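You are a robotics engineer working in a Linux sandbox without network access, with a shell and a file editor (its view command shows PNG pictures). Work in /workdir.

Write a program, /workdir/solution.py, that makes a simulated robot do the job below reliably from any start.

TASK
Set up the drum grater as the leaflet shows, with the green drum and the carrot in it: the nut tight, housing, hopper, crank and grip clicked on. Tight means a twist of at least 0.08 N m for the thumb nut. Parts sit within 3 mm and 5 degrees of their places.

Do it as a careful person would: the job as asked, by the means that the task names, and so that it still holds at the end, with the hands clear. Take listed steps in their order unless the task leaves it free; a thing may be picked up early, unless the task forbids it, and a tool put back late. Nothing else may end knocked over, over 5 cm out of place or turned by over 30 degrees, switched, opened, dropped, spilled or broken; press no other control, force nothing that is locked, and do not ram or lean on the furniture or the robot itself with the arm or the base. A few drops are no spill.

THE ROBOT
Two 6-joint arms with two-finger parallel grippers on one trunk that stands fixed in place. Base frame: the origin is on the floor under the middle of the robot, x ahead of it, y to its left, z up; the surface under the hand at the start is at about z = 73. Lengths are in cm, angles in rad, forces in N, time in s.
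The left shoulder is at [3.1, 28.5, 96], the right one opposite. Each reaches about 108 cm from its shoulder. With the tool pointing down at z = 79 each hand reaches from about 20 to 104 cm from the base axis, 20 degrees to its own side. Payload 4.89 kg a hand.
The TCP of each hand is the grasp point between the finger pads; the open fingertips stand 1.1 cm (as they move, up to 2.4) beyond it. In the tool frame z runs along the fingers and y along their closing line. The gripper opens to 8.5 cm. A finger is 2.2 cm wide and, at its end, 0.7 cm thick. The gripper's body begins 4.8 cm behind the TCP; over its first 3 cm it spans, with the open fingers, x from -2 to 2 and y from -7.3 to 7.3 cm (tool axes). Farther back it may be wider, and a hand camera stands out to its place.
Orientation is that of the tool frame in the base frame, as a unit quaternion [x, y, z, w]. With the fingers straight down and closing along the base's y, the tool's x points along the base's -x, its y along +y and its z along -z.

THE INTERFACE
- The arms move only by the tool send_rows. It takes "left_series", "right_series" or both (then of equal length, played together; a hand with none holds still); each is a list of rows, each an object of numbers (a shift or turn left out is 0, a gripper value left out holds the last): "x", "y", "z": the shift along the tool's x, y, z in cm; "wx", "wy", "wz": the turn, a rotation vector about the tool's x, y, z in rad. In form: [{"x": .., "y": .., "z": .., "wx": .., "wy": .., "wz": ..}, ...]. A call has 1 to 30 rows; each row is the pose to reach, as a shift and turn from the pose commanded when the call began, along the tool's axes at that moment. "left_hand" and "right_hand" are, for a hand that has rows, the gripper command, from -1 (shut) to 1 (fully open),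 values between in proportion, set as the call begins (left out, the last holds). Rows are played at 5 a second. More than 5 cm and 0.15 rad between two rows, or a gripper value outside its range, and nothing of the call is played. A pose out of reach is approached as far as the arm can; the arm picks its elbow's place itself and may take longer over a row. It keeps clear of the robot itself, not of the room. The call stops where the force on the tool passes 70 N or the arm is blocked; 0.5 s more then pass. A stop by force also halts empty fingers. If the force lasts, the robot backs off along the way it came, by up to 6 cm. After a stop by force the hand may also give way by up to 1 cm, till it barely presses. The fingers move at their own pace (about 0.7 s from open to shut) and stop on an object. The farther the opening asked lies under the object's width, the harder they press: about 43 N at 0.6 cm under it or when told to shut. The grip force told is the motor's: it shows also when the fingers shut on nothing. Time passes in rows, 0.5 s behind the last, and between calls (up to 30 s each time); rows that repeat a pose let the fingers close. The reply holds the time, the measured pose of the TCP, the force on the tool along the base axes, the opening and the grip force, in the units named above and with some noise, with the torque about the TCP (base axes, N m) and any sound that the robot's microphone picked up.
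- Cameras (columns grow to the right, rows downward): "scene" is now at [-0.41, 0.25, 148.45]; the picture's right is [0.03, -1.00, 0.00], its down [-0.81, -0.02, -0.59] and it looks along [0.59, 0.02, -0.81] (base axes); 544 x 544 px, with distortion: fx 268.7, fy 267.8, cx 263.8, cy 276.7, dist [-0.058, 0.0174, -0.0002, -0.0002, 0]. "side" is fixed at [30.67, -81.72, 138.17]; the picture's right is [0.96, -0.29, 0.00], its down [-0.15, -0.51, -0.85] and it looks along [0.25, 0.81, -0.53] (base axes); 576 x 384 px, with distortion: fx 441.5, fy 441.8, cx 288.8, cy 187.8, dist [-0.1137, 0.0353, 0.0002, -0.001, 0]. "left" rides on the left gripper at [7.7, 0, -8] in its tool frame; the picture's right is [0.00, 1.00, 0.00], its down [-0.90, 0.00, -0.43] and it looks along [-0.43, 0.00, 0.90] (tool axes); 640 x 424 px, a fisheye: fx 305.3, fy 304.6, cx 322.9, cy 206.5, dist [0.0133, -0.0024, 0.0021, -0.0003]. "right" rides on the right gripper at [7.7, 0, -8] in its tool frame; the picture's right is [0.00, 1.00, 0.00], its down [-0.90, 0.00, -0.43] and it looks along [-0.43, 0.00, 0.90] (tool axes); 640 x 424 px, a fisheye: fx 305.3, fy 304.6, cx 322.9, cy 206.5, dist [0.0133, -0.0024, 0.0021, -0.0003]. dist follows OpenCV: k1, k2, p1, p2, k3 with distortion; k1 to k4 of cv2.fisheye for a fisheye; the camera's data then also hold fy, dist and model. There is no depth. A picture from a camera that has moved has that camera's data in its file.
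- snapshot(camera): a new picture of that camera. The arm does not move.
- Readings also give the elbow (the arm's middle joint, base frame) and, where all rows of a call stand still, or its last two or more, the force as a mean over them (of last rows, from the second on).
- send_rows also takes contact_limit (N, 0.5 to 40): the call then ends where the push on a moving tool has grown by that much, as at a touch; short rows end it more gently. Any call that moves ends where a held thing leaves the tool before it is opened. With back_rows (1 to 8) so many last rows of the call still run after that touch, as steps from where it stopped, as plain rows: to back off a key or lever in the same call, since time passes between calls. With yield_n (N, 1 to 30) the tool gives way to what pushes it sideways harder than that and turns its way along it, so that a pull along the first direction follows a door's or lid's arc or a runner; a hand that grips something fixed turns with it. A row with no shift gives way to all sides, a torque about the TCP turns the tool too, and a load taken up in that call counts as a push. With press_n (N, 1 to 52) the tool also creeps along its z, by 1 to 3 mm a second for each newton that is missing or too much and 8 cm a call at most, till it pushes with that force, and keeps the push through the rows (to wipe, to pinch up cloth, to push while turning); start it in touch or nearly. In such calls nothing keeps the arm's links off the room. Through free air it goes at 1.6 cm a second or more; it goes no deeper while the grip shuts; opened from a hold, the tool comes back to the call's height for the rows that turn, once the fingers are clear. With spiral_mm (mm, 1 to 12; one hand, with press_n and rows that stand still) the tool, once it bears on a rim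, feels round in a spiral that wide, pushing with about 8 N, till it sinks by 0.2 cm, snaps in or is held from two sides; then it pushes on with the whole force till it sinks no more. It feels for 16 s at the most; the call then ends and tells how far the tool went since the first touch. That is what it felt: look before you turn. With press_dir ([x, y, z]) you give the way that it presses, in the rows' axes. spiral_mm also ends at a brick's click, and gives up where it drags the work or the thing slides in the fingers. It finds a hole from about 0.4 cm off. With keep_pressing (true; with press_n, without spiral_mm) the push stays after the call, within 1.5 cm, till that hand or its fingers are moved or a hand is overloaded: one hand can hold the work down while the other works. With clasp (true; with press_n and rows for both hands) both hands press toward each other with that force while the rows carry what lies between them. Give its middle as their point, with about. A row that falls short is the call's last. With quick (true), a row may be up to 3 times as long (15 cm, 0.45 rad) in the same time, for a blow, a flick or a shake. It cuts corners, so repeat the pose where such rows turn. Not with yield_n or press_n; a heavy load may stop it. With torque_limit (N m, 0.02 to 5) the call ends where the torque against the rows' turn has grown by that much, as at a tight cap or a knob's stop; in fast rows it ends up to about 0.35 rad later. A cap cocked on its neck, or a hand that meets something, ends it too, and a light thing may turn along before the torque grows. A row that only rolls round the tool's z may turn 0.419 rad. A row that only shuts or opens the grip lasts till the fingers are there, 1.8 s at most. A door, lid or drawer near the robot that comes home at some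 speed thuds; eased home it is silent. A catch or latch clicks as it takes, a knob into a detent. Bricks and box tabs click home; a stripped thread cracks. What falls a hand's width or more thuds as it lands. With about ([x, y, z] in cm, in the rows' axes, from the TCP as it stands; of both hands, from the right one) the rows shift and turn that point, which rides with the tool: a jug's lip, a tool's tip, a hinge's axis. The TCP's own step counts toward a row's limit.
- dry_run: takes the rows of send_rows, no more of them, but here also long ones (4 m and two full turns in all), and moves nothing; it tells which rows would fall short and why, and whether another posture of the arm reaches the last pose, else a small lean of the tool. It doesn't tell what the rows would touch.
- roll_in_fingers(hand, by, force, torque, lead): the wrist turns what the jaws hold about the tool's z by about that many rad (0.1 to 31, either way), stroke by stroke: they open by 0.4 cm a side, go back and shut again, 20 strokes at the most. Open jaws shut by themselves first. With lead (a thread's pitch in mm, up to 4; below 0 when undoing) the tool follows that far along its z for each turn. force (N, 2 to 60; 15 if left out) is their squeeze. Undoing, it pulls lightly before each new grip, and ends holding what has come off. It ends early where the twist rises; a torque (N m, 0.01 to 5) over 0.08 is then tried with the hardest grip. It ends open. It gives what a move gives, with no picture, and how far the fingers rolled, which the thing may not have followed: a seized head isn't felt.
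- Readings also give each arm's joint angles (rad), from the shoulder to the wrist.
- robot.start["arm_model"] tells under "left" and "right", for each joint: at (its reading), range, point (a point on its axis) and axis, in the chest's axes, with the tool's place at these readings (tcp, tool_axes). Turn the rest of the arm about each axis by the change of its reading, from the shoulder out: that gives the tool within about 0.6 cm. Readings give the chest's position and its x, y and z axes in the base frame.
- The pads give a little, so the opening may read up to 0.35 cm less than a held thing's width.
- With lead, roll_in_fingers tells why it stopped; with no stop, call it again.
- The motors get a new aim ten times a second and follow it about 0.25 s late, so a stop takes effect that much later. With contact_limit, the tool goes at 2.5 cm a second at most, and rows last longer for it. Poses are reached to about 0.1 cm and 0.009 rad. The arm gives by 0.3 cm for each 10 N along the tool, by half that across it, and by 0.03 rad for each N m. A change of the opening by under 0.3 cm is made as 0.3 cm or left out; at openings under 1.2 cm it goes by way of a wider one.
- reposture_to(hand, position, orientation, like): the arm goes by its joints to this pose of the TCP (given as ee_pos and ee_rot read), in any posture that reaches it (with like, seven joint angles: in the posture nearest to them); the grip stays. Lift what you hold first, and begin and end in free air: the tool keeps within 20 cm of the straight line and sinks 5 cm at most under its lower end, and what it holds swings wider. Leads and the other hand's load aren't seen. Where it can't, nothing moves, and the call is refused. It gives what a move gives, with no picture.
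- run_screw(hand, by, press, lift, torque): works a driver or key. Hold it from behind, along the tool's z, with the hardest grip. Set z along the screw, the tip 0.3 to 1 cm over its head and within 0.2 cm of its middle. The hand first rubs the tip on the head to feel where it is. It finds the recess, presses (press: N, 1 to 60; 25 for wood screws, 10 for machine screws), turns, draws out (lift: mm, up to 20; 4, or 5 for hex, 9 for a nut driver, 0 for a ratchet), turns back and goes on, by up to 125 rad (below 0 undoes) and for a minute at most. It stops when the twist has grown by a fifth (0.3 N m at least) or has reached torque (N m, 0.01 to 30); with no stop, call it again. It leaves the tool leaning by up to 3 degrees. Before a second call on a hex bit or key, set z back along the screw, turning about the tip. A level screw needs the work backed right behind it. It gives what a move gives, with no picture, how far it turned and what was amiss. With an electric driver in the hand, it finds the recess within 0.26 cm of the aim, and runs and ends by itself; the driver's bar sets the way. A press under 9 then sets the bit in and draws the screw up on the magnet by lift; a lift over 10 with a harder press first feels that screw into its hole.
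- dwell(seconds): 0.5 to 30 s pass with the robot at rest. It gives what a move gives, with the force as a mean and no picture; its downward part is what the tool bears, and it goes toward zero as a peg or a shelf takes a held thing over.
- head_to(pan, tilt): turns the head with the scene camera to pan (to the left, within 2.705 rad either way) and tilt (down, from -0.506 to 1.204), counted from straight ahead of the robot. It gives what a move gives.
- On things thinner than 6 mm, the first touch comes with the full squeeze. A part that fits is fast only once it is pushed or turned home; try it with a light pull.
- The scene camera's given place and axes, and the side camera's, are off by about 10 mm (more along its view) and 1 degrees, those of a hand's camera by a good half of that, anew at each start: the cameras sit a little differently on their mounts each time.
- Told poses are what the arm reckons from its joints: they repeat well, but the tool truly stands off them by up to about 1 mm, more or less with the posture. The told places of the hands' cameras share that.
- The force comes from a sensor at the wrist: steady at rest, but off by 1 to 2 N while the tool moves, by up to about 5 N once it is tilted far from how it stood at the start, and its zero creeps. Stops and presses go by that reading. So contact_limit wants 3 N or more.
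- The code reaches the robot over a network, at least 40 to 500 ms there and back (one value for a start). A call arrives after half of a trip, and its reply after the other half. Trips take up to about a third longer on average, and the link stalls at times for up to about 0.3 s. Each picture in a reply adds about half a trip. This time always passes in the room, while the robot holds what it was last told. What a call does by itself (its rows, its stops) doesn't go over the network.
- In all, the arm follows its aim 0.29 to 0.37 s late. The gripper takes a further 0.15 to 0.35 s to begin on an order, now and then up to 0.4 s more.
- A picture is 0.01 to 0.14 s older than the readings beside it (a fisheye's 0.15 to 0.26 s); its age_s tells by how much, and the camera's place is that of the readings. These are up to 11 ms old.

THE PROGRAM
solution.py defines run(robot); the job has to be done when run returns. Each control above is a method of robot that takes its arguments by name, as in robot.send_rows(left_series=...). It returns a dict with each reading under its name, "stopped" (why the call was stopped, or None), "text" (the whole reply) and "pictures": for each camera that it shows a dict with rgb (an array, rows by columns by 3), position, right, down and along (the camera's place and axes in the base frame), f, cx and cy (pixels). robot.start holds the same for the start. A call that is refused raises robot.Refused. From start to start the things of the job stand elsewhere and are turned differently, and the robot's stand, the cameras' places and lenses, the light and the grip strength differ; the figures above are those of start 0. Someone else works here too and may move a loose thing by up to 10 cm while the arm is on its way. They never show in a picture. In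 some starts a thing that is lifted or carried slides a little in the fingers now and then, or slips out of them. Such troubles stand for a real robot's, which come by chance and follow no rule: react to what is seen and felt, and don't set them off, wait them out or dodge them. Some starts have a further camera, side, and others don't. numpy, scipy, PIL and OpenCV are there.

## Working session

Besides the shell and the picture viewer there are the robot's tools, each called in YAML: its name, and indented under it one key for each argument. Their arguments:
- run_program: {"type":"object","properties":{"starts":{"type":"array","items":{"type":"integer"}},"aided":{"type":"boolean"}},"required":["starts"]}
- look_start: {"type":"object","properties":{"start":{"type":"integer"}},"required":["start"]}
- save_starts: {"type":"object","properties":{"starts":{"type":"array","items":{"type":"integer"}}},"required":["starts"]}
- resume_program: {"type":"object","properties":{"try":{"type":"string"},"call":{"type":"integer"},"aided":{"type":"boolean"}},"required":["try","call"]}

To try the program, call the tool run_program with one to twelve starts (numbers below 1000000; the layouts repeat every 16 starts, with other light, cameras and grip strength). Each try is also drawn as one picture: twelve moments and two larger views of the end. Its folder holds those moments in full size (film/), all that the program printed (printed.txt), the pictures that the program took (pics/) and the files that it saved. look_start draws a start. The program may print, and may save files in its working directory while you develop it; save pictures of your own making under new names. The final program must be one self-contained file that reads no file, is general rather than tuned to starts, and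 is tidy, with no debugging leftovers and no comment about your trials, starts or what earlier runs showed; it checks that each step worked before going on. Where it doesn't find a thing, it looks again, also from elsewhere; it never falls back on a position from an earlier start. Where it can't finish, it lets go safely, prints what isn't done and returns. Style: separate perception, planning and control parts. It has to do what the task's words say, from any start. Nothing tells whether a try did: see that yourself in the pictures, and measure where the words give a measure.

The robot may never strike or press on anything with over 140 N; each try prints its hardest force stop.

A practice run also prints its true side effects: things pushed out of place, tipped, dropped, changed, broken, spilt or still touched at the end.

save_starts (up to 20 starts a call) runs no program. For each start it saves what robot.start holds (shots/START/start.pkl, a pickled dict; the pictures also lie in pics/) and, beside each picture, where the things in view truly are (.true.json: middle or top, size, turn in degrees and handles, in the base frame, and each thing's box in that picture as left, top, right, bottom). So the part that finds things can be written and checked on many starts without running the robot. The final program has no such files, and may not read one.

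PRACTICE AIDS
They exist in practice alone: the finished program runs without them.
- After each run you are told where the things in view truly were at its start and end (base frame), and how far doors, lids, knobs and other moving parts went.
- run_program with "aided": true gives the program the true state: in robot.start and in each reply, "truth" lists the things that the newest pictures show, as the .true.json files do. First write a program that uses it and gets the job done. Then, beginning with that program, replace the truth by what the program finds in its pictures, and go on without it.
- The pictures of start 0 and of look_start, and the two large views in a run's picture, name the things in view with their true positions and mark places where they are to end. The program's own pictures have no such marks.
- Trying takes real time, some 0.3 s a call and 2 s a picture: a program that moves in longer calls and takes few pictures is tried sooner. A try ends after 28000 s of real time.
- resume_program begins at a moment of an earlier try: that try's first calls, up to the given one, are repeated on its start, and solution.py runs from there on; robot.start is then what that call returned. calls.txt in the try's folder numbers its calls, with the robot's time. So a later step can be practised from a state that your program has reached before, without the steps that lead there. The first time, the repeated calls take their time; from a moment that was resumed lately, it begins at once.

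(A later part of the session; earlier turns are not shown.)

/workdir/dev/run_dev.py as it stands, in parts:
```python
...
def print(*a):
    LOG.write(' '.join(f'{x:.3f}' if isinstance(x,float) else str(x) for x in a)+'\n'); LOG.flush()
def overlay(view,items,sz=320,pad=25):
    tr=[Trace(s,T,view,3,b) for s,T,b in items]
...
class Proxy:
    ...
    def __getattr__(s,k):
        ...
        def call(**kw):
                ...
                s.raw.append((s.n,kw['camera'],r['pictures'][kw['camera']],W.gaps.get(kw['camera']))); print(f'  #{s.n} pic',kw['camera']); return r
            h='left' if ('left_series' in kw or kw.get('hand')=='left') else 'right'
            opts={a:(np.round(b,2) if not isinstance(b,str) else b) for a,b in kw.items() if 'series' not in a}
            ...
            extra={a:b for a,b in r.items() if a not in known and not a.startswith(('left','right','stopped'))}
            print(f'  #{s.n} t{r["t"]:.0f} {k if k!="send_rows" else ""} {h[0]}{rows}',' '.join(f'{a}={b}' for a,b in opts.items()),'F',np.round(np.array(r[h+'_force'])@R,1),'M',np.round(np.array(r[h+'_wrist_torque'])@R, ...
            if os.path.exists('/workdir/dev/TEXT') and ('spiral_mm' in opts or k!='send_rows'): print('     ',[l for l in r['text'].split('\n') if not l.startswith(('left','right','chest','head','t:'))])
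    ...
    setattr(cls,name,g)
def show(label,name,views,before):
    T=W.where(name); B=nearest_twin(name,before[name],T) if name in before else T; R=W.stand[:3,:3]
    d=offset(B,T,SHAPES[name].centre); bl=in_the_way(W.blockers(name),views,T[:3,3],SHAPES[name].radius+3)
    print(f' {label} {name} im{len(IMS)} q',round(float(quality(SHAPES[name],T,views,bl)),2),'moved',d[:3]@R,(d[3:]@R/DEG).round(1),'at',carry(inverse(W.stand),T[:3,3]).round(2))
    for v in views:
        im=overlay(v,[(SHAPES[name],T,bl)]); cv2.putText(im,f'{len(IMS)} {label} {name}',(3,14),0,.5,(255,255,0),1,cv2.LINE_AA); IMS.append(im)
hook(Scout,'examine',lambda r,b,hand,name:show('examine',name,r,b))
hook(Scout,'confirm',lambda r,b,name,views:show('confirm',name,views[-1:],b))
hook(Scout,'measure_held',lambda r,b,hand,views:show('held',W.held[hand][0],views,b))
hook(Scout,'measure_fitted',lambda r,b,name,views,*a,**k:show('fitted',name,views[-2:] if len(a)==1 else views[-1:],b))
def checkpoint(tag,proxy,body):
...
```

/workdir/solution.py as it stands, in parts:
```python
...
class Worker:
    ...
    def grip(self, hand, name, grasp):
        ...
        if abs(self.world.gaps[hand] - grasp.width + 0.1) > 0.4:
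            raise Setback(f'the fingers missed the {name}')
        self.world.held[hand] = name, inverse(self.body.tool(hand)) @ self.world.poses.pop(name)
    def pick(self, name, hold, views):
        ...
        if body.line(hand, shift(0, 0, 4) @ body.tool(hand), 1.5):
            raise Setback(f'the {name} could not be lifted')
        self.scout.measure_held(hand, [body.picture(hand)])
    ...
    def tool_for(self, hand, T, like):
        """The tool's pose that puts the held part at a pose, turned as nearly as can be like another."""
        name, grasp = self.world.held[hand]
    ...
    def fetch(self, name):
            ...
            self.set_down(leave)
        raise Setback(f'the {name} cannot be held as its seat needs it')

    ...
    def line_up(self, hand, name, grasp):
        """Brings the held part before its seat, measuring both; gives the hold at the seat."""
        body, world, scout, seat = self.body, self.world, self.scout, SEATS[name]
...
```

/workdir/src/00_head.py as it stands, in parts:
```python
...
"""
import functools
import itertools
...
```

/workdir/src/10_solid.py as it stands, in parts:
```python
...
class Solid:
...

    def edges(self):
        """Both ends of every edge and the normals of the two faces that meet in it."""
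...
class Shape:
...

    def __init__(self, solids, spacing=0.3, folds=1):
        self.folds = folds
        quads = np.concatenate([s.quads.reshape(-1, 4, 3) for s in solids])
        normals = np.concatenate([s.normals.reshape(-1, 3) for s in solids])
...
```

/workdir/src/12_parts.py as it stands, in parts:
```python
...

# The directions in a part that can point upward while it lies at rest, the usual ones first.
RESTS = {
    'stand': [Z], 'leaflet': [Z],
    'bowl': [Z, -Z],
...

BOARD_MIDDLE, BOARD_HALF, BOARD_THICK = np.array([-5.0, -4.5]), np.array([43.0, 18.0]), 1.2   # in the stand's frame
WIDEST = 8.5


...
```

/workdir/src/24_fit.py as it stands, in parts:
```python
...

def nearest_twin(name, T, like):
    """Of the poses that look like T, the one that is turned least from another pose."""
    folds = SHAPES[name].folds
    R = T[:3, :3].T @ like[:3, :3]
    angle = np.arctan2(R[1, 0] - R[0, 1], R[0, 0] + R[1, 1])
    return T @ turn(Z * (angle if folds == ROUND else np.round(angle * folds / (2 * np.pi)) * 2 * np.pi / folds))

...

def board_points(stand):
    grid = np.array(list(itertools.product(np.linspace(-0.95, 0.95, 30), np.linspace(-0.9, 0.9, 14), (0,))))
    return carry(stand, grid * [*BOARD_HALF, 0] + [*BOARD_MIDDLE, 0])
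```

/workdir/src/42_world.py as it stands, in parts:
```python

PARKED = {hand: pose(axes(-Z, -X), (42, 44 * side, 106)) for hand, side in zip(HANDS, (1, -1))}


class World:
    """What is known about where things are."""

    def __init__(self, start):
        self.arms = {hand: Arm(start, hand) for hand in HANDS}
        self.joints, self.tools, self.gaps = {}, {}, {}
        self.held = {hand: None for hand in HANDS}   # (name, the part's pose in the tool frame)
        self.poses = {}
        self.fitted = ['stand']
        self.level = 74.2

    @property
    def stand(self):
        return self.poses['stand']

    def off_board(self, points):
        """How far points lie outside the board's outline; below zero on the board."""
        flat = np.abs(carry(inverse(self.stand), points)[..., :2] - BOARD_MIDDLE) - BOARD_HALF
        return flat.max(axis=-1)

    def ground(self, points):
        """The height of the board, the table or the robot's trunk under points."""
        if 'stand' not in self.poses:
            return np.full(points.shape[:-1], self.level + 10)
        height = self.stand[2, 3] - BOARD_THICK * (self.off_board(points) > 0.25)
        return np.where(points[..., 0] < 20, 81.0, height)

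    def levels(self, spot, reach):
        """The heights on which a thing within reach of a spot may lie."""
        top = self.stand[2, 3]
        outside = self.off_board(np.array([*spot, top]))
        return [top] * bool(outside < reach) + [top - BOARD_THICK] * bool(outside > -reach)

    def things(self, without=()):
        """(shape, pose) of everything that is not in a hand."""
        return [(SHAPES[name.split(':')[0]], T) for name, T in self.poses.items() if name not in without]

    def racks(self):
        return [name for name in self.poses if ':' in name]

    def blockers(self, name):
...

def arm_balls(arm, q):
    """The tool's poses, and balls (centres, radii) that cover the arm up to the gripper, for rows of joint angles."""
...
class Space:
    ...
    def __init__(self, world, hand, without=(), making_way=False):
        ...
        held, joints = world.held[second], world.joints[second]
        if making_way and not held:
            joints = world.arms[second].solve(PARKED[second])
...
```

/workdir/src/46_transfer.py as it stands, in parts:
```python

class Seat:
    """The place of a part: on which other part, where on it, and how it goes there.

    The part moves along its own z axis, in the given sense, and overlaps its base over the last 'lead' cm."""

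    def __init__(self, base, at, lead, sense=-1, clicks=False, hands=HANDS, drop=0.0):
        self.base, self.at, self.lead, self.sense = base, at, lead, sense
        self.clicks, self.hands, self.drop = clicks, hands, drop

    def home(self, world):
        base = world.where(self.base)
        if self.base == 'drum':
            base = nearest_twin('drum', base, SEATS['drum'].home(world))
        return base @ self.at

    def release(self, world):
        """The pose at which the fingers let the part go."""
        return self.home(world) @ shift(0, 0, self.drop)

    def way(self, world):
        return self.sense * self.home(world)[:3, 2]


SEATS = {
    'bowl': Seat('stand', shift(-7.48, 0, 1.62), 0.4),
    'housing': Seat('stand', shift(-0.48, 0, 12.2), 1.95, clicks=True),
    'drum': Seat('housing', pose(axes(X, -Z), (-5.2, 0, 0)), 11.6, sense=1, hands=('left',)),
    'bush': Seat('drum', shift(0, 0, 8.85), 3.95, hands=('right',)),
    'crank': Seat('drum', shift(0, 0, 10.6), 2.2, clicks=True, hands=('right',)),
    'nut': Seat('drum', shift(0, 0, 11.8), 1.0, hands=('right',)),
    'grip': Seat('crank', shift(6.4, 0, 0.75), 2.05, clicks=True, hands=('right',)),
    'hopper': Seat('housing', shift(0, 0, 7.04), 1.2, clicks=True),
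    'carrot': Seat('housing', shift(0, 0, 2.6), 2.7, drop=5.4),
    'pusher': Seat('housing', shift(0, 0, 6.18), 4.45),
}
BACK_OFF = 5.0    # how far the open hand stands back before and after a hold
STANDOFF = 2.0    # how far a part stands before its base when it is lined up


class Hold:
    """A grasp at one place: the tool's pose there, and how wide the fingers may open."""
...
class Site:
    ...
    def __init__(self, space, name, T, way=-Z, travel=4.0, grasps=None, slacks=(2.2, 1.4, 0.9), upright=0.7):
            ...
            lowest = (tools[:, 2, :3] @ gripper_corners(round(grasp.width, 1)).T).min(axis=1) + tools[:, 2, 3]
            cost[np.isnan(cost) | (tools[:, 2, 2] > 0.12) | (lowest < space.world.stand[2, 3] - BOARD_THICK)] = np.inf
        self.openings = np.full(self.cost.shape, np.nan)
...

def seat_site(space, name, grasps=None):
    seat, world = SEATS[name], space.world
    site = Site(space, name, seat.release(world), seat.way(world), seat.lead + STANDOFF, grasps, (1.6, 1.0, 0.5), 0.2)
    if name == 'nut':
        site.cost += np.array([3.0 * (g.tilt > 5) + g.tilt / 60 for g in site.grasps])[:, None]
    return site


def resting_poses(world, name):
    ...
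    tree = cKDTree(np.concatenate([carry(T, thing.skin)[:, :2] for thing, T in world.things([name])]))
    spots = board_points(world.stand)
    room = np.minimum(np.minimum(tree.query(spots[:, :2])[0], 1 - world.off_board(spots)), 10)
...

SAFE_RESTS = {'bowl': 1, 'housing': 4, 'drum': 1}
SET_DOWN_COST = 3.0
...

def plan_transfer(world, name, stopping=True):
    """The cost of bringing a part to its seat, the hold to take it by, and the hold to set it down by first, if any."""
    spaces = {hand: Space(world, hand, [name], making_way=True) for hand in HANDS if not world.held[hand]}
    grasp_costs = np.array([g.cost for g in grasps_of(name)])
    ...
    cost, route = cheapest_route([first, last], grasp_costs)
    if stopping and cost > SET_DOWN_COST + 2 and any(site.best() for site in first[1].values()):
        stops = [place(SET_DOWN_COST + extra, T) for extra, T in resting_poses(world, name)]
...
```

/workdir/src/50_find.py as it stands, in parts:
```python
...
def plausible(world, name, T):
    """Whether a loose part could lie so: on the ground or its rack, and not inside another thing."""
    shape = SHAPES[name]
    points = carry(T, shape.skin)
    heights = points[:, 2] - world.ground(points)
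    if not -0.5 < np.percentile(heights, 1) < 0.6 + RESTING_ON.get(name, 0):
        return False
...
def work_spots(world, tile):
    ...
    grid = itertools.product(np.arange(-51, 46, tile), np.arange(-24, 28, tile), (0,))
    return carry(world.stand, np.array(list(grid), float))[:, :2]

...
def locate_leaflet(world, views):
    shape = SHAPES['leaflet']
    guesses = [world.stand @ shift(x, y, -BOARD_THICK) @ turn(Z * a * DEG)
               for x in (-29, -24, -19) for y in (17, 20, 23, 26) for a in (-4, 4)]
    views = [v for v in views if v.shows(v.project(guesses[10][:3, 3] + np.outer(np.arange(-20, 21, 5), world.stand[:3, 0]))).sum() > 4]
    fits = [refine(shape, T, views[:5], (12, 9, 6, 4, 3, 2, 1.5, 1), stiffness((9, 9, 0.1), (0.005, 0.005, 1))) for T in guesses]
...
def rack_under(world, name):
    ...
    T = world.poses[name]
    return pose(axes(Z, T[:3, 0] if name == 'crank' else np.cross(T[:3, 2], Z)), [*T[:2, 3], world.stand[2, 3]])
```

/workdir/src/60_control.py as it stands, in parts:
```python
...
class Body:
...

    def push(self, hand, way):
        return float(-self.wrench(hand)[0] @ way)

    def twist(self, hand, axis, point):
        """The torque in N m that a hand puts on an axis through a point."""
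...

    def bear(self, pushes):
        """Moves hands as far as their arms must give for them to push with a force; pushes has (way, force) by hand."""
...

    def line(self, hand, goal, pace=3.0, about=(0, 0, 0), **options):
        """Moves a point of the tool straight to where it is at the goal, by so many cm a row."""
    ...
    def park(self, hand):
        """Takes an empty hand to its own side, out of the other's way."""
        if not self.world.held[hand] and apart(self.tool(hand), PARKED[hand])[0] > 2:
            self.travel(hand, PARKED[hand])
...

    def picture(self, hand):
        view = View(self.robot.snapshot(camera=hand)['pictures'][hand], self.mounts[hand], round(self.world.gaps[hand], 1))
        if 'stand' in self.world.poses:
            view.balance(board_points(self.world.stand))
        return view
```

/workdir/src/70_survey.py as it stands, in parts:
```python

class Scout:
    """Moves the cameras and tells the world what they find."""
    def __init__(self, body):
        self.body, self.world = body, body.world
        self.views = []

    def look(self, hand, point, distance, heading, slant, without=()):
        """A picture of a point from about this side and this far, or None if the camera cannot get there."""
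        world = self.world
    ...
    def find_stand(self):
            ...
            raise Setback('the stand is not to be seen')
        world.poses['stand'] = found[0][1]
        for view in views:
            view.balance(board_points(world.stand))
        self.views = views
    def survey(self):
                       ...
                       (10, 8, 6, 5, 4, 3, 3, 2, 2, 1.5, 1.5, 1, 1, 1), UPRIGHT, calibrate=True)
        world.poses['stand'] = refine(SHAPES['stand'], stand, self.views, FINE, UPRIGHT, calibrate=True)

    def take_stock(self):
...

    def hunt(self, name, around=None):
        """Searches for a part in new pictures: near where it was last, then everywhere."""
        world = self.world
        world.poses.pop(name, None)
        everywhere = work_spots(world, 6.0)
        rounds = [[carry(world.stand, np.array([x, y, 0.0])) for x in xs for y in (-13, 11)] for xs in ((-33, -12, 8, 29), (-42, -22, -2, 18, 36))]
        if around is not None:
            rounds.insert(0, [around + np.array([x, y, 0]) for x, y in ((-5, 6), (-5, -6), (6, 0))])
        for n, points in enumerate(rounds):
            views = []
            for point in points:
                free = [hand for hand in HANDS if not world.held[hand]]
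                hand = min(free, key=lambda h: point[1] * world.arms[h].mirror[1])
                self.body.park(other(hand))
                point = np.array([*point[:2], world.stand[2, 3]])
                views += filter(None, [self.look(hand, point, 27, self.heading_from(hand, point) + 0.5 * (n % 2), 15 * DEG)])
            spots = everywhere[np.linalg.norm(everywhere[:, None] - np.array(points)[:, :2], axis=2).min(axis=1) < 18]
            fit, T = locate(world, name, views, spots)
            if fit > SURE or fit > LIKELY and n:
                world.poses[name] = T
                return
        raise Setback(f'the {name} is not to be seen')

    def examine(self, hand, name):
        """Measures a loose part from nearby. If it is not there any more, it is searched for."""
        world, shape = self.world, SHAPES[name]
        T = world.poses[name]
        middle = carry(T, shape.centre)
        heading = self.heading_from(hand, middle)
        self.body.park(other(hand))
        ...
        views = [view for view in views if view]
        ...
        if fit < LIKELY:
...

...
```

View /workdir/runs/010_start3/ov1.png

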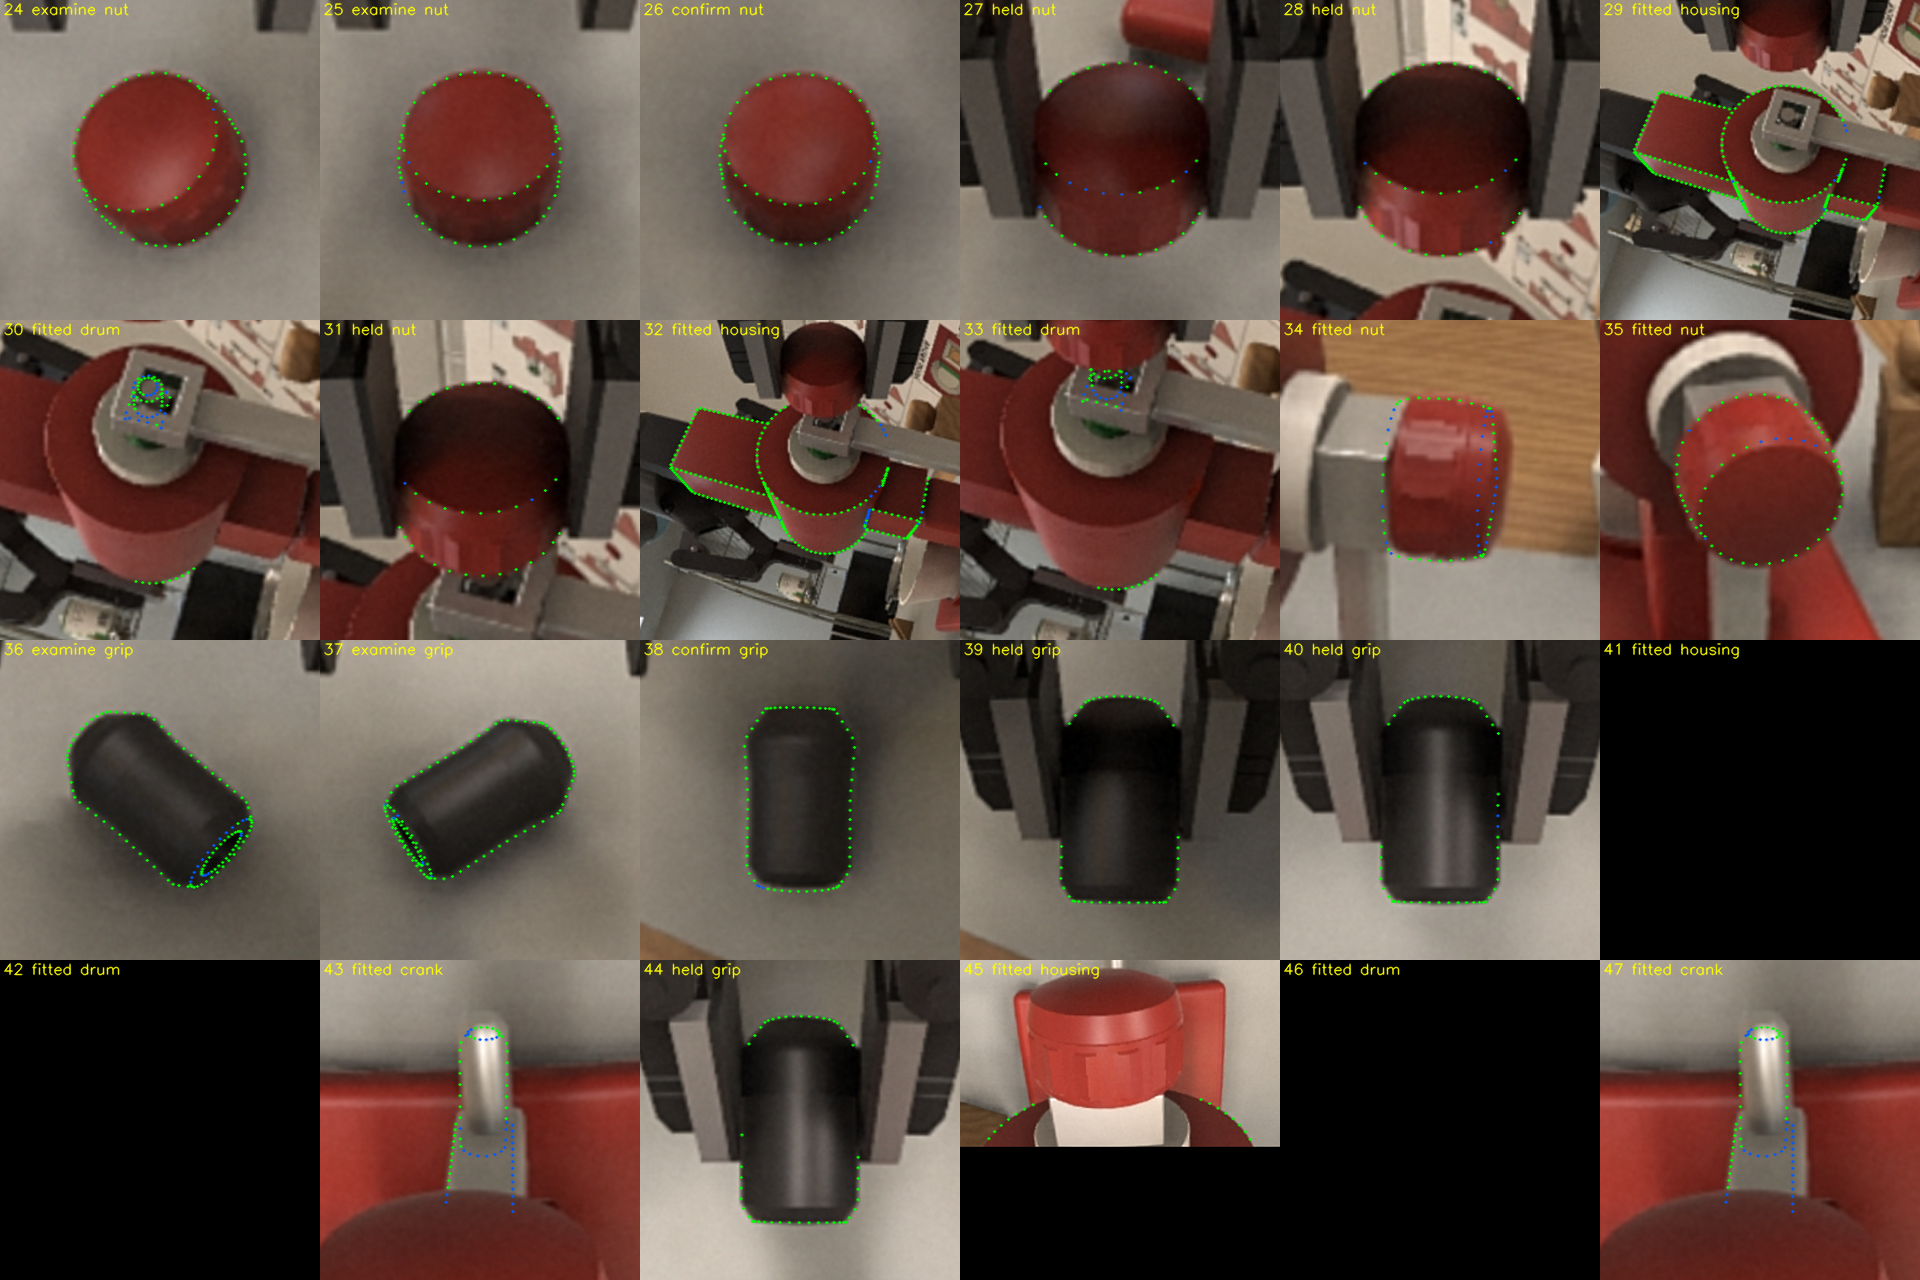

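```bash
cd /workdir; cp -r src /tmp/src_ctx2; python3 - <<'E'
def sub(p,*pairs):
    s=open(p).read()
    for a,b in pairs:
        assert a in s,(p,a)
        s=s.replace(a,b)
    open(p,'w').write(s)
sub('src/10_solid.py',
('''    def __init__(self, solids, spacing=0.3, folds=1):
        self.folds = folds
''','''    def __init__(self, solids, spacing=0.3, folds=1):
        self.solids, self.folds = solids, folds
'''),
('''    def edges(self):''','''    def moved(self, T):
        solid = copy.copy(self)
        solid.corners, solid.quads, solid.normals = carry(T, self.corners), carry(T, self.quads), self.normals @ T[:3, :3].T
        return solid

    def edges(self):'''))
sub('src/00_head.py',('import functools','import copy\nimport functools'))
sub('src/12_parts.py',
('''# The directions in a part that can point upward''','''HOUSING_ON_STAND = shift(-0.48, 0, 12.2)
SHAPES['stand with housing'] = Shape(SHAPES['stand'].solids + [s.moved(HOUSING_ON_STAND) for s in SHAPES['housing'].solids], 0.35)

# The directions in a part that can point upward'''),
("""'stand': [Z], 'leaflet': [Z],""","""'stand': [Z],"""),
("""   # in the stand's frame
""","""   # in the stand's frame
PLATE_MIDDLE, PLATE_HALF, PLATE_TOP = np.array([-4.48, 0]), np.array([8.95, 5.46]), 1.62
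"""))
sub('src/24_fit.py',
('''def nearest_twin(name, T, like):
    """Of the poses that look like T, the one that is turned least from another pose."""
    folds = SHAPES[name].folds
    R = T[:3, :3].T @ like[:3, :3]
    angle = np.arctan2(R[1, 0] - R[0, 1], R[0, 0] + R[1, 1])
''','''def roll_to(T, like):
    """The turn about its own z axis that brings a pose nearest to another."""
    R = T[:3, :3].T @ like[:3, :3]
    return float(np.arctan2(R[1, 0] - R[0, 1], R[0, 0] + R[1, 1]))


def nearest_twin(name, T, like):
    """Of the poses that look like T, the one that is turned least from another pose."""
    folds, angle = SHAPES[name].folds, roll_to(T, like)
'''),
('''def board_points(stand):''','''def board_points(board):'''),('return carry(stand, grid','return carry(board, grid'))
s=open('src/42_world.py').read()
a=s.index('class World:'); b=s.index('def arm_balls')
s=s[:a]+'''class World:
    """What is known about where things are."""

    def __init__(self, start):
        self.arms = {hand: Arm(start, hand) for hand in HANDS}
        self.joints, self.tools, self.gaps = {}, {}, {}
        self.held = {hand: None for hand in HANDS}   # (name, the part's pose in the tool frame)
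        self.steadying = False                       # whether the left hand holds the drum still in the housing
        self.poses = {}
        self.fitted = ['stand']
        self.level = float(min(start[hand + '_ee_pos'][2] for hand in HANDS) * 0 + 74.2)
        self.board = None                            # the stand's first pose, which tells where the board lies

    @property
    def stand(self):
        return self.poses['stand']

    def busy(self, hand):
        return bool(self.held[hand]) or hand == 'left' and self.steadying

    def holder(self, name):
        return next((hand for hand, held in self.held.items() if held and held[0] == name), None)

    def off_board(self, points):
        """How far points lie outside the board's outline; below zero on the board."""
        return (np.abs(carry(inverse(self.board), points)[..., :2] - BOARD_MIDDLE) - BOARD_HALF).max(axis=-1)

    def off_plate(self, points):
        """The same for the stand's plate."""
        return (np.abs(carry(inverse(self.stand), points)[..., :2] - PLATE_MIDDLE) - PLATE_HALF).max(axis=-1)

    def ground(self, points):
        """The height of the board, the table or the robot's trunk under points."""
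        if self.board is None:
            return np.full(points.shape[:-1], self.level + 10)
        height = self.level - BOARD_THICK * (self.off_board(points) > 0.25)
        return np.where(points[..., 0] < 20, 81.0, height)

    def levels(self, spot, reach):
        """The heights on which a thing within reach of a spot may lie."""
        point = np.array([*spot, self.level])
        outside = self.off_board(point)
        return [self.level + rise for rise, near in ((0, outside < reach), (-BOARD_THICK, outside > -reach),
                                                     (PLATE_TOP, self.off_plate(point) < reach / 2)) if near]

    def things(self, without=()):
        """(shape, pose) of everything that is not in a hand."""
        return [(SHAPES[name.split(':')[0]], T) for name, T in self.poses.items() if name not in without]

    def racks(self):
        return [name for name in self.poses if ':' in name]

    def blockers(self, *names):
        """(shape, pose) of the things whose form is known well enough to tell what they hide of some parts."""
        carried = [(SHAPES[held[0]], self.tools[hand] @ held[1]) for hand, held in self.held.items() if held and held[0] not in names]
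        return self.things([*names, 'pot', *self.racks()]) + carried

    def where(self, name):
        """The pose of a part, whether it lies somewhere or is in a hand."""
        hand = self.holder(name)
        return self.tools[hand] @ self.held[hand][1] if hand else self.poses[name]

    def move(self, name, T):
        """Notes a new pose of a part; what is fitted to it goes along."""
        change = T @ inverse(self.poses[name])
        self.poses[name] = T
        for part in self.fitted[1:]:
            if SEATS[part].base == name:
                self.move(part, change @ self.poses[part])


'''.replace("float(min(start[hand + '_ee_pos'][2] for hand in HANDS) * 0 + 74.2)","TABLE_HEIGHT + BOARD_THICK")+s[b:]
s=s.replace("PARKED = {","TABLE_HEIGHT = 73.0\nPARKED = {").replace("if making_way and not held:","if making_way and not world.busy(second):")
open('src/42_world.py','w').write(s)

s=open('src/46_transfer.py').read()
a=s.index('class Seat:'); b=s.index('BACK_OFF =')
s=s[:a]+'''class Seat:
    """The place of a part: on which other part, where on it, and how it goes there.

    The part moves along its own z axis, in the given sense, and overlaps its base over the last 'lead' cm.
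    It may need a push of some newtons to click, or be let go some cm above its place."""

    def __init__(self, base, at, lead, sense=-1, push=0, drop=0.0, hands=HANDS):
        self.base, self.at, self.lead, self.sense = base, at, lead, sense
        self.push, self.drop, self.hands = push, drop, hands

    def home(self, world):
        base = world.where(self.base)
        if self.base == 'drum':
            base = nearest_twin('drum', base, SEATS['drum'].home(world))
        return base @ self.at

    def release(self, world):
        """The pose at which the fingers let the part go."""
        return self.home(world) @ shift(0, 0, self.drop)

    def way(self, world):
        return self.sense * self.home(world)[:3, 2]

    def miss(self, world, T):
        """How far a pose is from home: short of it along the way, to the side, and in tilt."""
        local = inverse(self.home(world)) @ T
        return -self.sense * local[2, 3], np.hypot(*local[:2, 3]), angle_between(local[:3, 2], Z)

    def begun(self, world, T):
        """Whether a part at this pose is at least partly in its seat."""
        if self.base not in world.fitted:
            return False
        short, aside, tilt = self.miss(world, T)
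        return -0.8 < short < self.lead + self.drop and aside < 0.7 and tilt < 15 * DEG


SEATS = {   # in the leaflet's order
    'bowl': Seat('stand', shift(-7.48, 0, PLATE_TOP), 0.5),
    'housing': Seat('stand', HOUSING_ON_STAND, 1.95, push=32),
    'drum': Seat('housing', pose(axes(X, -Z), (-5.2, 0, 0)), 11.6, sense=1, hands=('left',)),
    'bush': Seat('drum', shift(0, 0, 8.85), 3.95, hands=('right',)),
    'crank': Seat('drum', shift(0, 0, 10.6), 2.2, push=26, hands=('right',)),
    'nut': Seat('drum', shift(0, 0, 11.8), 1.0, hands=('right',)),
    'grip': Seat('crank', shift(6.4, 0, 0.75), 2.05, push=22, hands=('right',)),
    'hopper': Seat('housing', shift(0, 0, 7.04), 1.2, push=28),
    'carrot': Seat('housing', shift(0, 0, 2.6), 2.7, drop=5.4),
    'pusher': Seat('housing', shift(0, 0, 6.18), 4.45),
}
'''+s[b:]
s=s.replace("lowest < space.world.stand[2, 3] - BOARD_THICK","lowest < space.world.level - BOARD_THICK").replace("board_points(world.stand)","board_points(world.board)")
s=s.replace("if not world.held[hand]}","if not world.busy(hand)}")
s=s.replace('''    if name == 'nut':
        site.cost += np.array([3.0 * (g.tilt > 5) + g.tilt / 60 for g in site.grasps])[:, None]
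''','''    if name == 'nut':
        site.cost += np.array([3.0 * (g.tilt > 5) + g.tilt / 60 for g in site.grasps])[:, None]
    if name == 'crank':   # it clicks on only under a push through its hub
        site.cost[[g.width < 1.5 for g in site.grasps]] = np.inf
''')
open('src/46_transfer.py','w').write(s)
sub('src/50_find.py',
('''    """Whether a loose part could lie so: on the ground or its rack, and not inside another thing."""
    shape = SHAPES[name]
    points = carry(T, shape.skin)
    heights = points[:, 2] - world.ground(points)
''','''    """Whether a loose part could lie so: in its seat, or on the ground or its rack and not inside another thing."""
    if name in SEATS and SEATS[name].begun(world, T):
        return True
    shape = SHAPES[name]
    points = carry(T, shape.skin)
    heights = points[:, 2] - world.ground(points) - PLATE_TOP * (world.off_plate(points) < -0.3)
'''),
("return carry(world.stand, np.array(list(grid), float))","return carry(world.board, np.array(list(grid), float))"),
("guesses = [world.stand @ shift","guesses = [world.board @ shift"),("world.stand[:3, 0]))).sum()","world.board[:3, 0]))).sum()"),
("[*T[:2, 3], world.stand[2, 3]])","[*T[:2, 3], world.level])"))
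s=open('src/60_control.py').read()
a=s.index('    def bear('); b=s.index('    def line(self')
s=s[:a]+s[b:]
s=s.replace('''    def push(self, hand, way):
        return float(-self.wrench(hand)[0] @ way)

''','')
s=s.replace("if not self.world.held[hand] and apart","if not self.world.busy(hand) and apart")
s=s.replace("""        if 'stand' in self.world.poses:
            view.balance(board_points(self.world.stand))""","""        if self.world.board is not None:
            view.balance(board_points(self.world.board))""")
s=s.replace('''    def picture(self''','''    def clasp(self, force, rows=5):
        """Presses both hands toward each other."""
        return self.play_together({hand: [self.tool(hand)] * rows for hand in HANDS}, press_n=force, clasp=True)

    def picture(self''')
open('src/60_control.py','w').write(s)

s=open('src/70_survey.py').read()
s=s.replace('''        self.views = []

''','''        self.views = []
        self.gripped = {}   # by hand, how its part lay in the fingers when they shut or when it last slid

''',1)
s=s.replace('''        world.poses['stand'] = found[0][1]
        for view in views:
            view.balance(board_points(world.stand))''','''        world.board = world.poses['stand'] = found[0][1]
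        for view in views:
            view.balance(board_points(world.board))''')
s=s.replace('''        world.poses['stand'] = refine(SHAPES['stand'], stand, self.views, FINE, UPRIGHT, calibrate=True)
''','''        world.board = world.poses['stand'] = refine(SHAPES['stand'], stand, self.views, FINE, UPRIGHT, calibrate=True)
        world.level = world.board[2, 3]
''')
a=s.index('    def hunt(')
s=s[:a]+'''    def hunt(self, name, around=None):
        """Searches for a part in new pictures: near where it was last, then everywhere."""
        world = self.world
        world.poses.pop(name, None)
        everywhere = work_spots(world, 6.0)
        rounds = [[carry(world.board, np.array([x, y, 0.0])) for x in xs for y in (-13, 11)]
                  for xs in ((-33, -12, 8, 29), (-42, -22, -2, 18, 36))]
        if around is not None:
            rounds.insert(0, [around + np.array([x, y, 0]) for x, y in ((-5, 6), (-5, -6), (6, 0))])
        for n, points in enumerate(rounds):
            views = []
            for point in points:
                hand = self.free_hand(point)
                point = np.array([*point[:2], world.level])
                views += filter(None, [self.look(hand, point, 27, self.heading_from(hand, point) + 0.5 * (n % 2), 15 * DEG)])
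            spots = everywhere[np.linalg.norm(everywhere[:, None] - np.array(points)[:, :2], axis=2).min(axis=1) < 18]
            fit, T = locate(world, name, views, spots)
            if fit > SURE or fit > LIKELY and n:
                world.poses[name] = T
                return
        raise Setback(f'the {name} is not to be seen')

    def free_hand(self, point):
        """The free hand nearest to a point; the other one makes way."""
        hand = min((h for h in HANDS if not self.world.busy(h)), key=lambda h: point[1] * self.world.arms[h].mirror[1])
        self.body.park(other(hand))
        return hand

    def examine(self, hand, name):
        """Measures a loose part from nearby. If it is not there any more, it is searched for."""
        world, shape = self.world, SHAPES[name]
        T = world.poses[name]
        middle = carry(T, shape.centre)
        heading = self.heading_from(hand, middle)
        self.body.park(other(hand))
        views = [self.look(hand, middle, 15 + 0.6 * shape.radius, heading + side * 50 * DEG, 32 * DEG) for side in (-1, 1)]
        views = [view for view in views if view]
        fit, found = locate(world, name, views, [middle[:2]], 3.0, [T, T @ turn(X * np.pi, shape.centre)])
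        if fit < LIKELY:
            self.hunt(name, middle)
            raise Setback(f'the {name} was moved')
        world.poses[name] = measure_lying(world, name, found, views)
        return views

    def confirm(self, name, views):
        """Checks by the last of some views that a loose part is still in its place, and measures it by all."""
        world, shape = self.world, SHAPES[name]
        T = world.poses[name]
        blockers = in_the_way(world.blockers(name), views, carry(T, shape.centre), shape.radius)
        seen = refine(shape, T, views[-1:], FINE, stiffness(0.1, 0.02), blockers)
        if quality(shape, seen, views[-1:], blockers) < 0.3 or not alike(name, T, seen, 0.35, 8 * DEG):
            raise Setback(f'the {name} was moved')
        world.poses[name] = measure_lying(world, name, T, views)

    def measure_held(self, hand, views):
        """Measures how the part lies in the fingers, and follows it if it has slid; gives the quality of the fit."""
        world = self.world
        name, tool = world.held[hand][0], self.body.tool(hand)
        shape, expected = SHAPES[name], tool @ self.gripped[hand]
        blockers = in_the_way(world.blockers(name), views, tool[:3, 3], shape.radius)
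        pivot = carry(inverse(expected), carry(tool, Z * 1.5))

        def fitted(start, shifts, turns):
            T = refine(shape, start, views, COARSE, stiffness(shifts, turns, tool[:3, :3]), blockers, expected, pivot=pivot)
            return quality(shape, T, views, blockers), T

        fit, T = fitted(expected, (0.08, 0.05, 0.08), (0.012, 0.03, 0.012))
        if fit < 0.55 or not alike(name, expected, T, 0.2, 3 * DEG):
            slides = [shift(x, 0, z) @ turn(Y * a * DEG, Z * 1.5) for x, z, a in (
                (0, 0, 0), (0.6, 0, 0), (-0.6, 0, 0), (0, 0.6, 0), (0, -0.6, 0), (0, 0, 10), (0, 0, -10), (0, 0, 22), (0, 0, -22))]
            best = max((fitted(tool @ slide @ self.gripped[hand], (0.4, 0.05, 0.4), (0.04, 0.3, 0.04)) for slide in slides),
                       key=lambda result: result[0])
            if best[0] > fit + 0.08:
                fit, T = best
                self.gripped[hand] = inverse(tool) @ T
        world.held[hand] = name, inverse(tool) @ T
        return fit

    def measure_stand(self, views):
        """Measures the stand anew, which a push may have shifted; gives the quality of the fit."""
        world = self.world
        shape = SHAPES['stand with housing' if 'housing' in world.fitted else 'stand']
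        blockers = in_the_way(world.blockers('stand', 'housing') if 'housing' in world.fitted else world.blockers('stand'),
                              views, carry(world.stand, shape.centre), shape.radius)
        T = refine(shape, world.stand, views, COARSE, stiffness((0.15, 0.15, 0.08), (0.001, 0.001, 0.008)), blockers)
        world.move('stand', T)
        return quality(shape, T, views, blockers)

    def measure_fitted(self, name, views, shifts, turns):
        """Measures a part that lies within some spreads of its seat, however rolled; gives the quality of the fit."""
        world, shape = self.world, SHAPES[name]
        T, expected = world.poses[name], SEATS[name].home(world)
        if name in ('drum', 'crank') or shape.folds > 1:
            expected = expected @ turn(Z * roll_to(expected, T))
        blockers = in_the_way(world.blockers(name), views, carry(T, shape.centre), shape.radius)
        T = refine(shape, T, views, COARSE, stiffness(shifts, turns, T[:3, :3]), blockers, expected,
                   pivot=shape.centre * Z)
        world.move(name, T)
        return quality(shape, T, views, blockers)

    def measure_base(self, name, views):
        """Measures the parts that lead from the stand to a part's seat."""
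        base = SEATS[name].base
        if base == 'stand':
            self.measure_stand(views)
        else:
            self.measure_base(base, views)
            self.measure_fitted(base, views, *PLAY[base])

    def look_at_seat(self, name):
        """Pictures that show how far a part is in its seat."""
        world = self.world
        home = SEATS[name].home(world)
        middle = carry(home, Z * 6.0 if name == 'drum' else SHAPES[name].centre)
        ahead = np.arctan2(world.stand[1, 1], world.stand[0, 1])
        hand = self.free_hand(middle + Y * (50 if name == 'bowl' else -50))
        sides = ((0, 0),) if name == 'carrot' else ((-10, 45), (-70, 45)) if name == 'bowl' else ((10, 55), (70, 55))
        views = [self.look(hand, middle, 17, ahead + around * DEG, slant * DEG) for around, slant in sides]
        return [view for view in views if view]

    def seated(self, name, views):
        """Whether the views show a part in its seat."""
        world = self.world
        self.measure_base(name, views)
        fit = self.measure_fitted(name, views, 0.3, (0.05, 0.05, 0.1))
        short, aside, tilt = SEATS[name].miss(world, world.poses[name])
        loose = 2.0 if name in ('carrot', 'pusher') else 1.0
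        return fit > 0.3 and np.hypot(short, aside) < 0.35 * loose and tilt < 6 * DEG * loose
'''
s=s.replace('''class Scout:''','''PLAY = {   # how far a fitted part may be off its seat: along its axes, and about them
    'housing': (0.05, 0.004),
    'drum': ((0.06, 0.06, 0.04), (0.01, 0.01, 0.1)),
    'crank': ((0.04, 0.04, 0.08), (0.008, 0.008, 0.2)),
}


class Scout:''')
open('src/70_survey.py','w').write(s)
E
cat > src/80_work.py <<'E'


class Handler:
    """Takes loose parts up and sets them down."""

    def __init__(self, body, scout):
        self.body, self.scout, self.world = body, scout, body.world
        self.grasps = {}

    def grip(self, name, hold, tool):
        """Goes in from where the hand stands back, shuts the fingers and checks that they stop at the part's width."""
        body, hand = self.body, hold.hand
        body.line(hand, tool @ shift(0, 0, 1 - BACK_OFF))
        blocked = body.line(hand, tool, 0.5, contact_limit=8)
        if not blocked:
            body.rest(hand, 2, opening=0)
        if blocked or abs(self.world.gaps[hand] - hold.grasp.width) > 0.45:
            self.open_and_back_off(hand, hold.opening)
            raise Setback(f'the fingers missed the {name}')

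    def take(self, name, hold, tool):
        world, hand = self.world, hold.hand
        self.grip(name, hold, tool)
        self.grasps[hand] = hold.grasp
        self.scout.gripped[hand] = inverse(self.body.tool(hand)) @ world.poses.pop(name)
        world.held[hand] = name, self.scout.gripped[hand]

    def pick(self, name, hold, views):
        body, world, hand = self.body, self.world, hold.hand
        body.park(other(hand))
        body.travel(hand, hold.tool @ shift(0, 0, -BACK_OFF), hold.opening)
        self.scout.confirm(name, views + [body.picture(hand)])
        self.take(name, hold, hold.moved_with(name, world.poses[name]))
        if body.line(hand, shift(0, 0, 4) @ body.tool(hand), 1.5):
            raise Setback(f'the {name} could not be lifted')
        self.check_hold(hand, [body.picture(hand)])

    def has_lost(self, hand):
        return self.world.gaps[hand] < self.grasps[hand].width - max(0.25, 0.3 * self.grasps[hand].width)

    def check_hold(self, hand, views):
        if self.has_lost(hand) or self.scout.measure_held(hand, views) < 0.2:
            raise Setback(f'the {self.world.held[hand][0]} has slipped')

    def present_grasp(self, hand):
        """The planned grasp or, if the part has slid, the one that the hand has now."""
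        (name, lies), planned = self.world.held[hand], self.grasps[hand]
        if alike(name, lies, inverse(planned.tool), 0.25, 4 * DEG):
            return planned
        lies = nearest_twin(name, lies, inverse(planned.tool))
        return Grasp(inverse(lies), planned.width, angle_between(lies[:3, 2], -Z) / DEG, planned.cost)

    def open_and_back_off(self, hand, opening):
        self.body.rest(hand, 2, opening)
        self.body.line(hand, self.body.tool(hand) @ shift(0, 0, -BACK_OFF), 1.5)

    def let_go(self, hand, opening):
        world = self.world
        name = world.held[hand][0]
        world.poses[name], world.held[hand] = world.where(name), None
        self.open_and_back_off(hand, opening)

    def tool_for(self, hand, T, like):
        """The tool's pose that puts the held part at a pose, turned as nearly as can be like another."""
        name, lies = self.world.held[hand]
        return nearest_twin(name, T, like @ lies) @ inverse(lies)

    def set_down(self, hold):
        body, hand = self.body, hold.hand
        body.travel(hand, shift(0, 0, 4) @ hold.tool)
        self.scout.measure_held(hand, [body.picture(hand)])
        tool = self.tool_for(hand, hold.part, hold.tool)
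        if not body.line(hand, shift(0, 0, 0.8) @ tool, 0.5, contact_limit=6):
            body.line(hand, shift(0, 0, -0.6) @ tool, 0.1, contact_limit=4)
        self.let_go(hand, hold.opening)

    def put_aside(self, hand):
        """Sets the held part down at a free place."""
        name = self.world.held[hand][0]
        self.body.park(other(hand))
        hold = resting_hold(Space(self.world, hand), name, self.present_grasp(hand))
        if not hold:
            raise Setback(f'there is no place to set the {name} down')
        self.set_down(hold)

    def plan(self, name):
        """The holds for the next move of a loose part; the left hand lets the drum go if the right one needs help."""
        cost, take, leave = plan_transfer(self.world, name)
        if self.world.steadying and cost > 9:
            self.release_drum()
            cost, take, leave = plan_transfer(self.world, name)
        return take, leave

    def fetch(self, name):
        """Gets a loose part into a hand, held so that it can go to its seat."""
        world = self.world
        for _ in range(5):
            planned = world.poses[name]
            take, leave = self.plan(name)
            views = self.scout.examine(take.hand if take else self.scout.free_hand(planned[:3, 3]), name)
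            if not take or not alike(name, planned, world.poses[name], 0.4, 5 * DEG):
                take, leave = self.plan(name)
            if not take:
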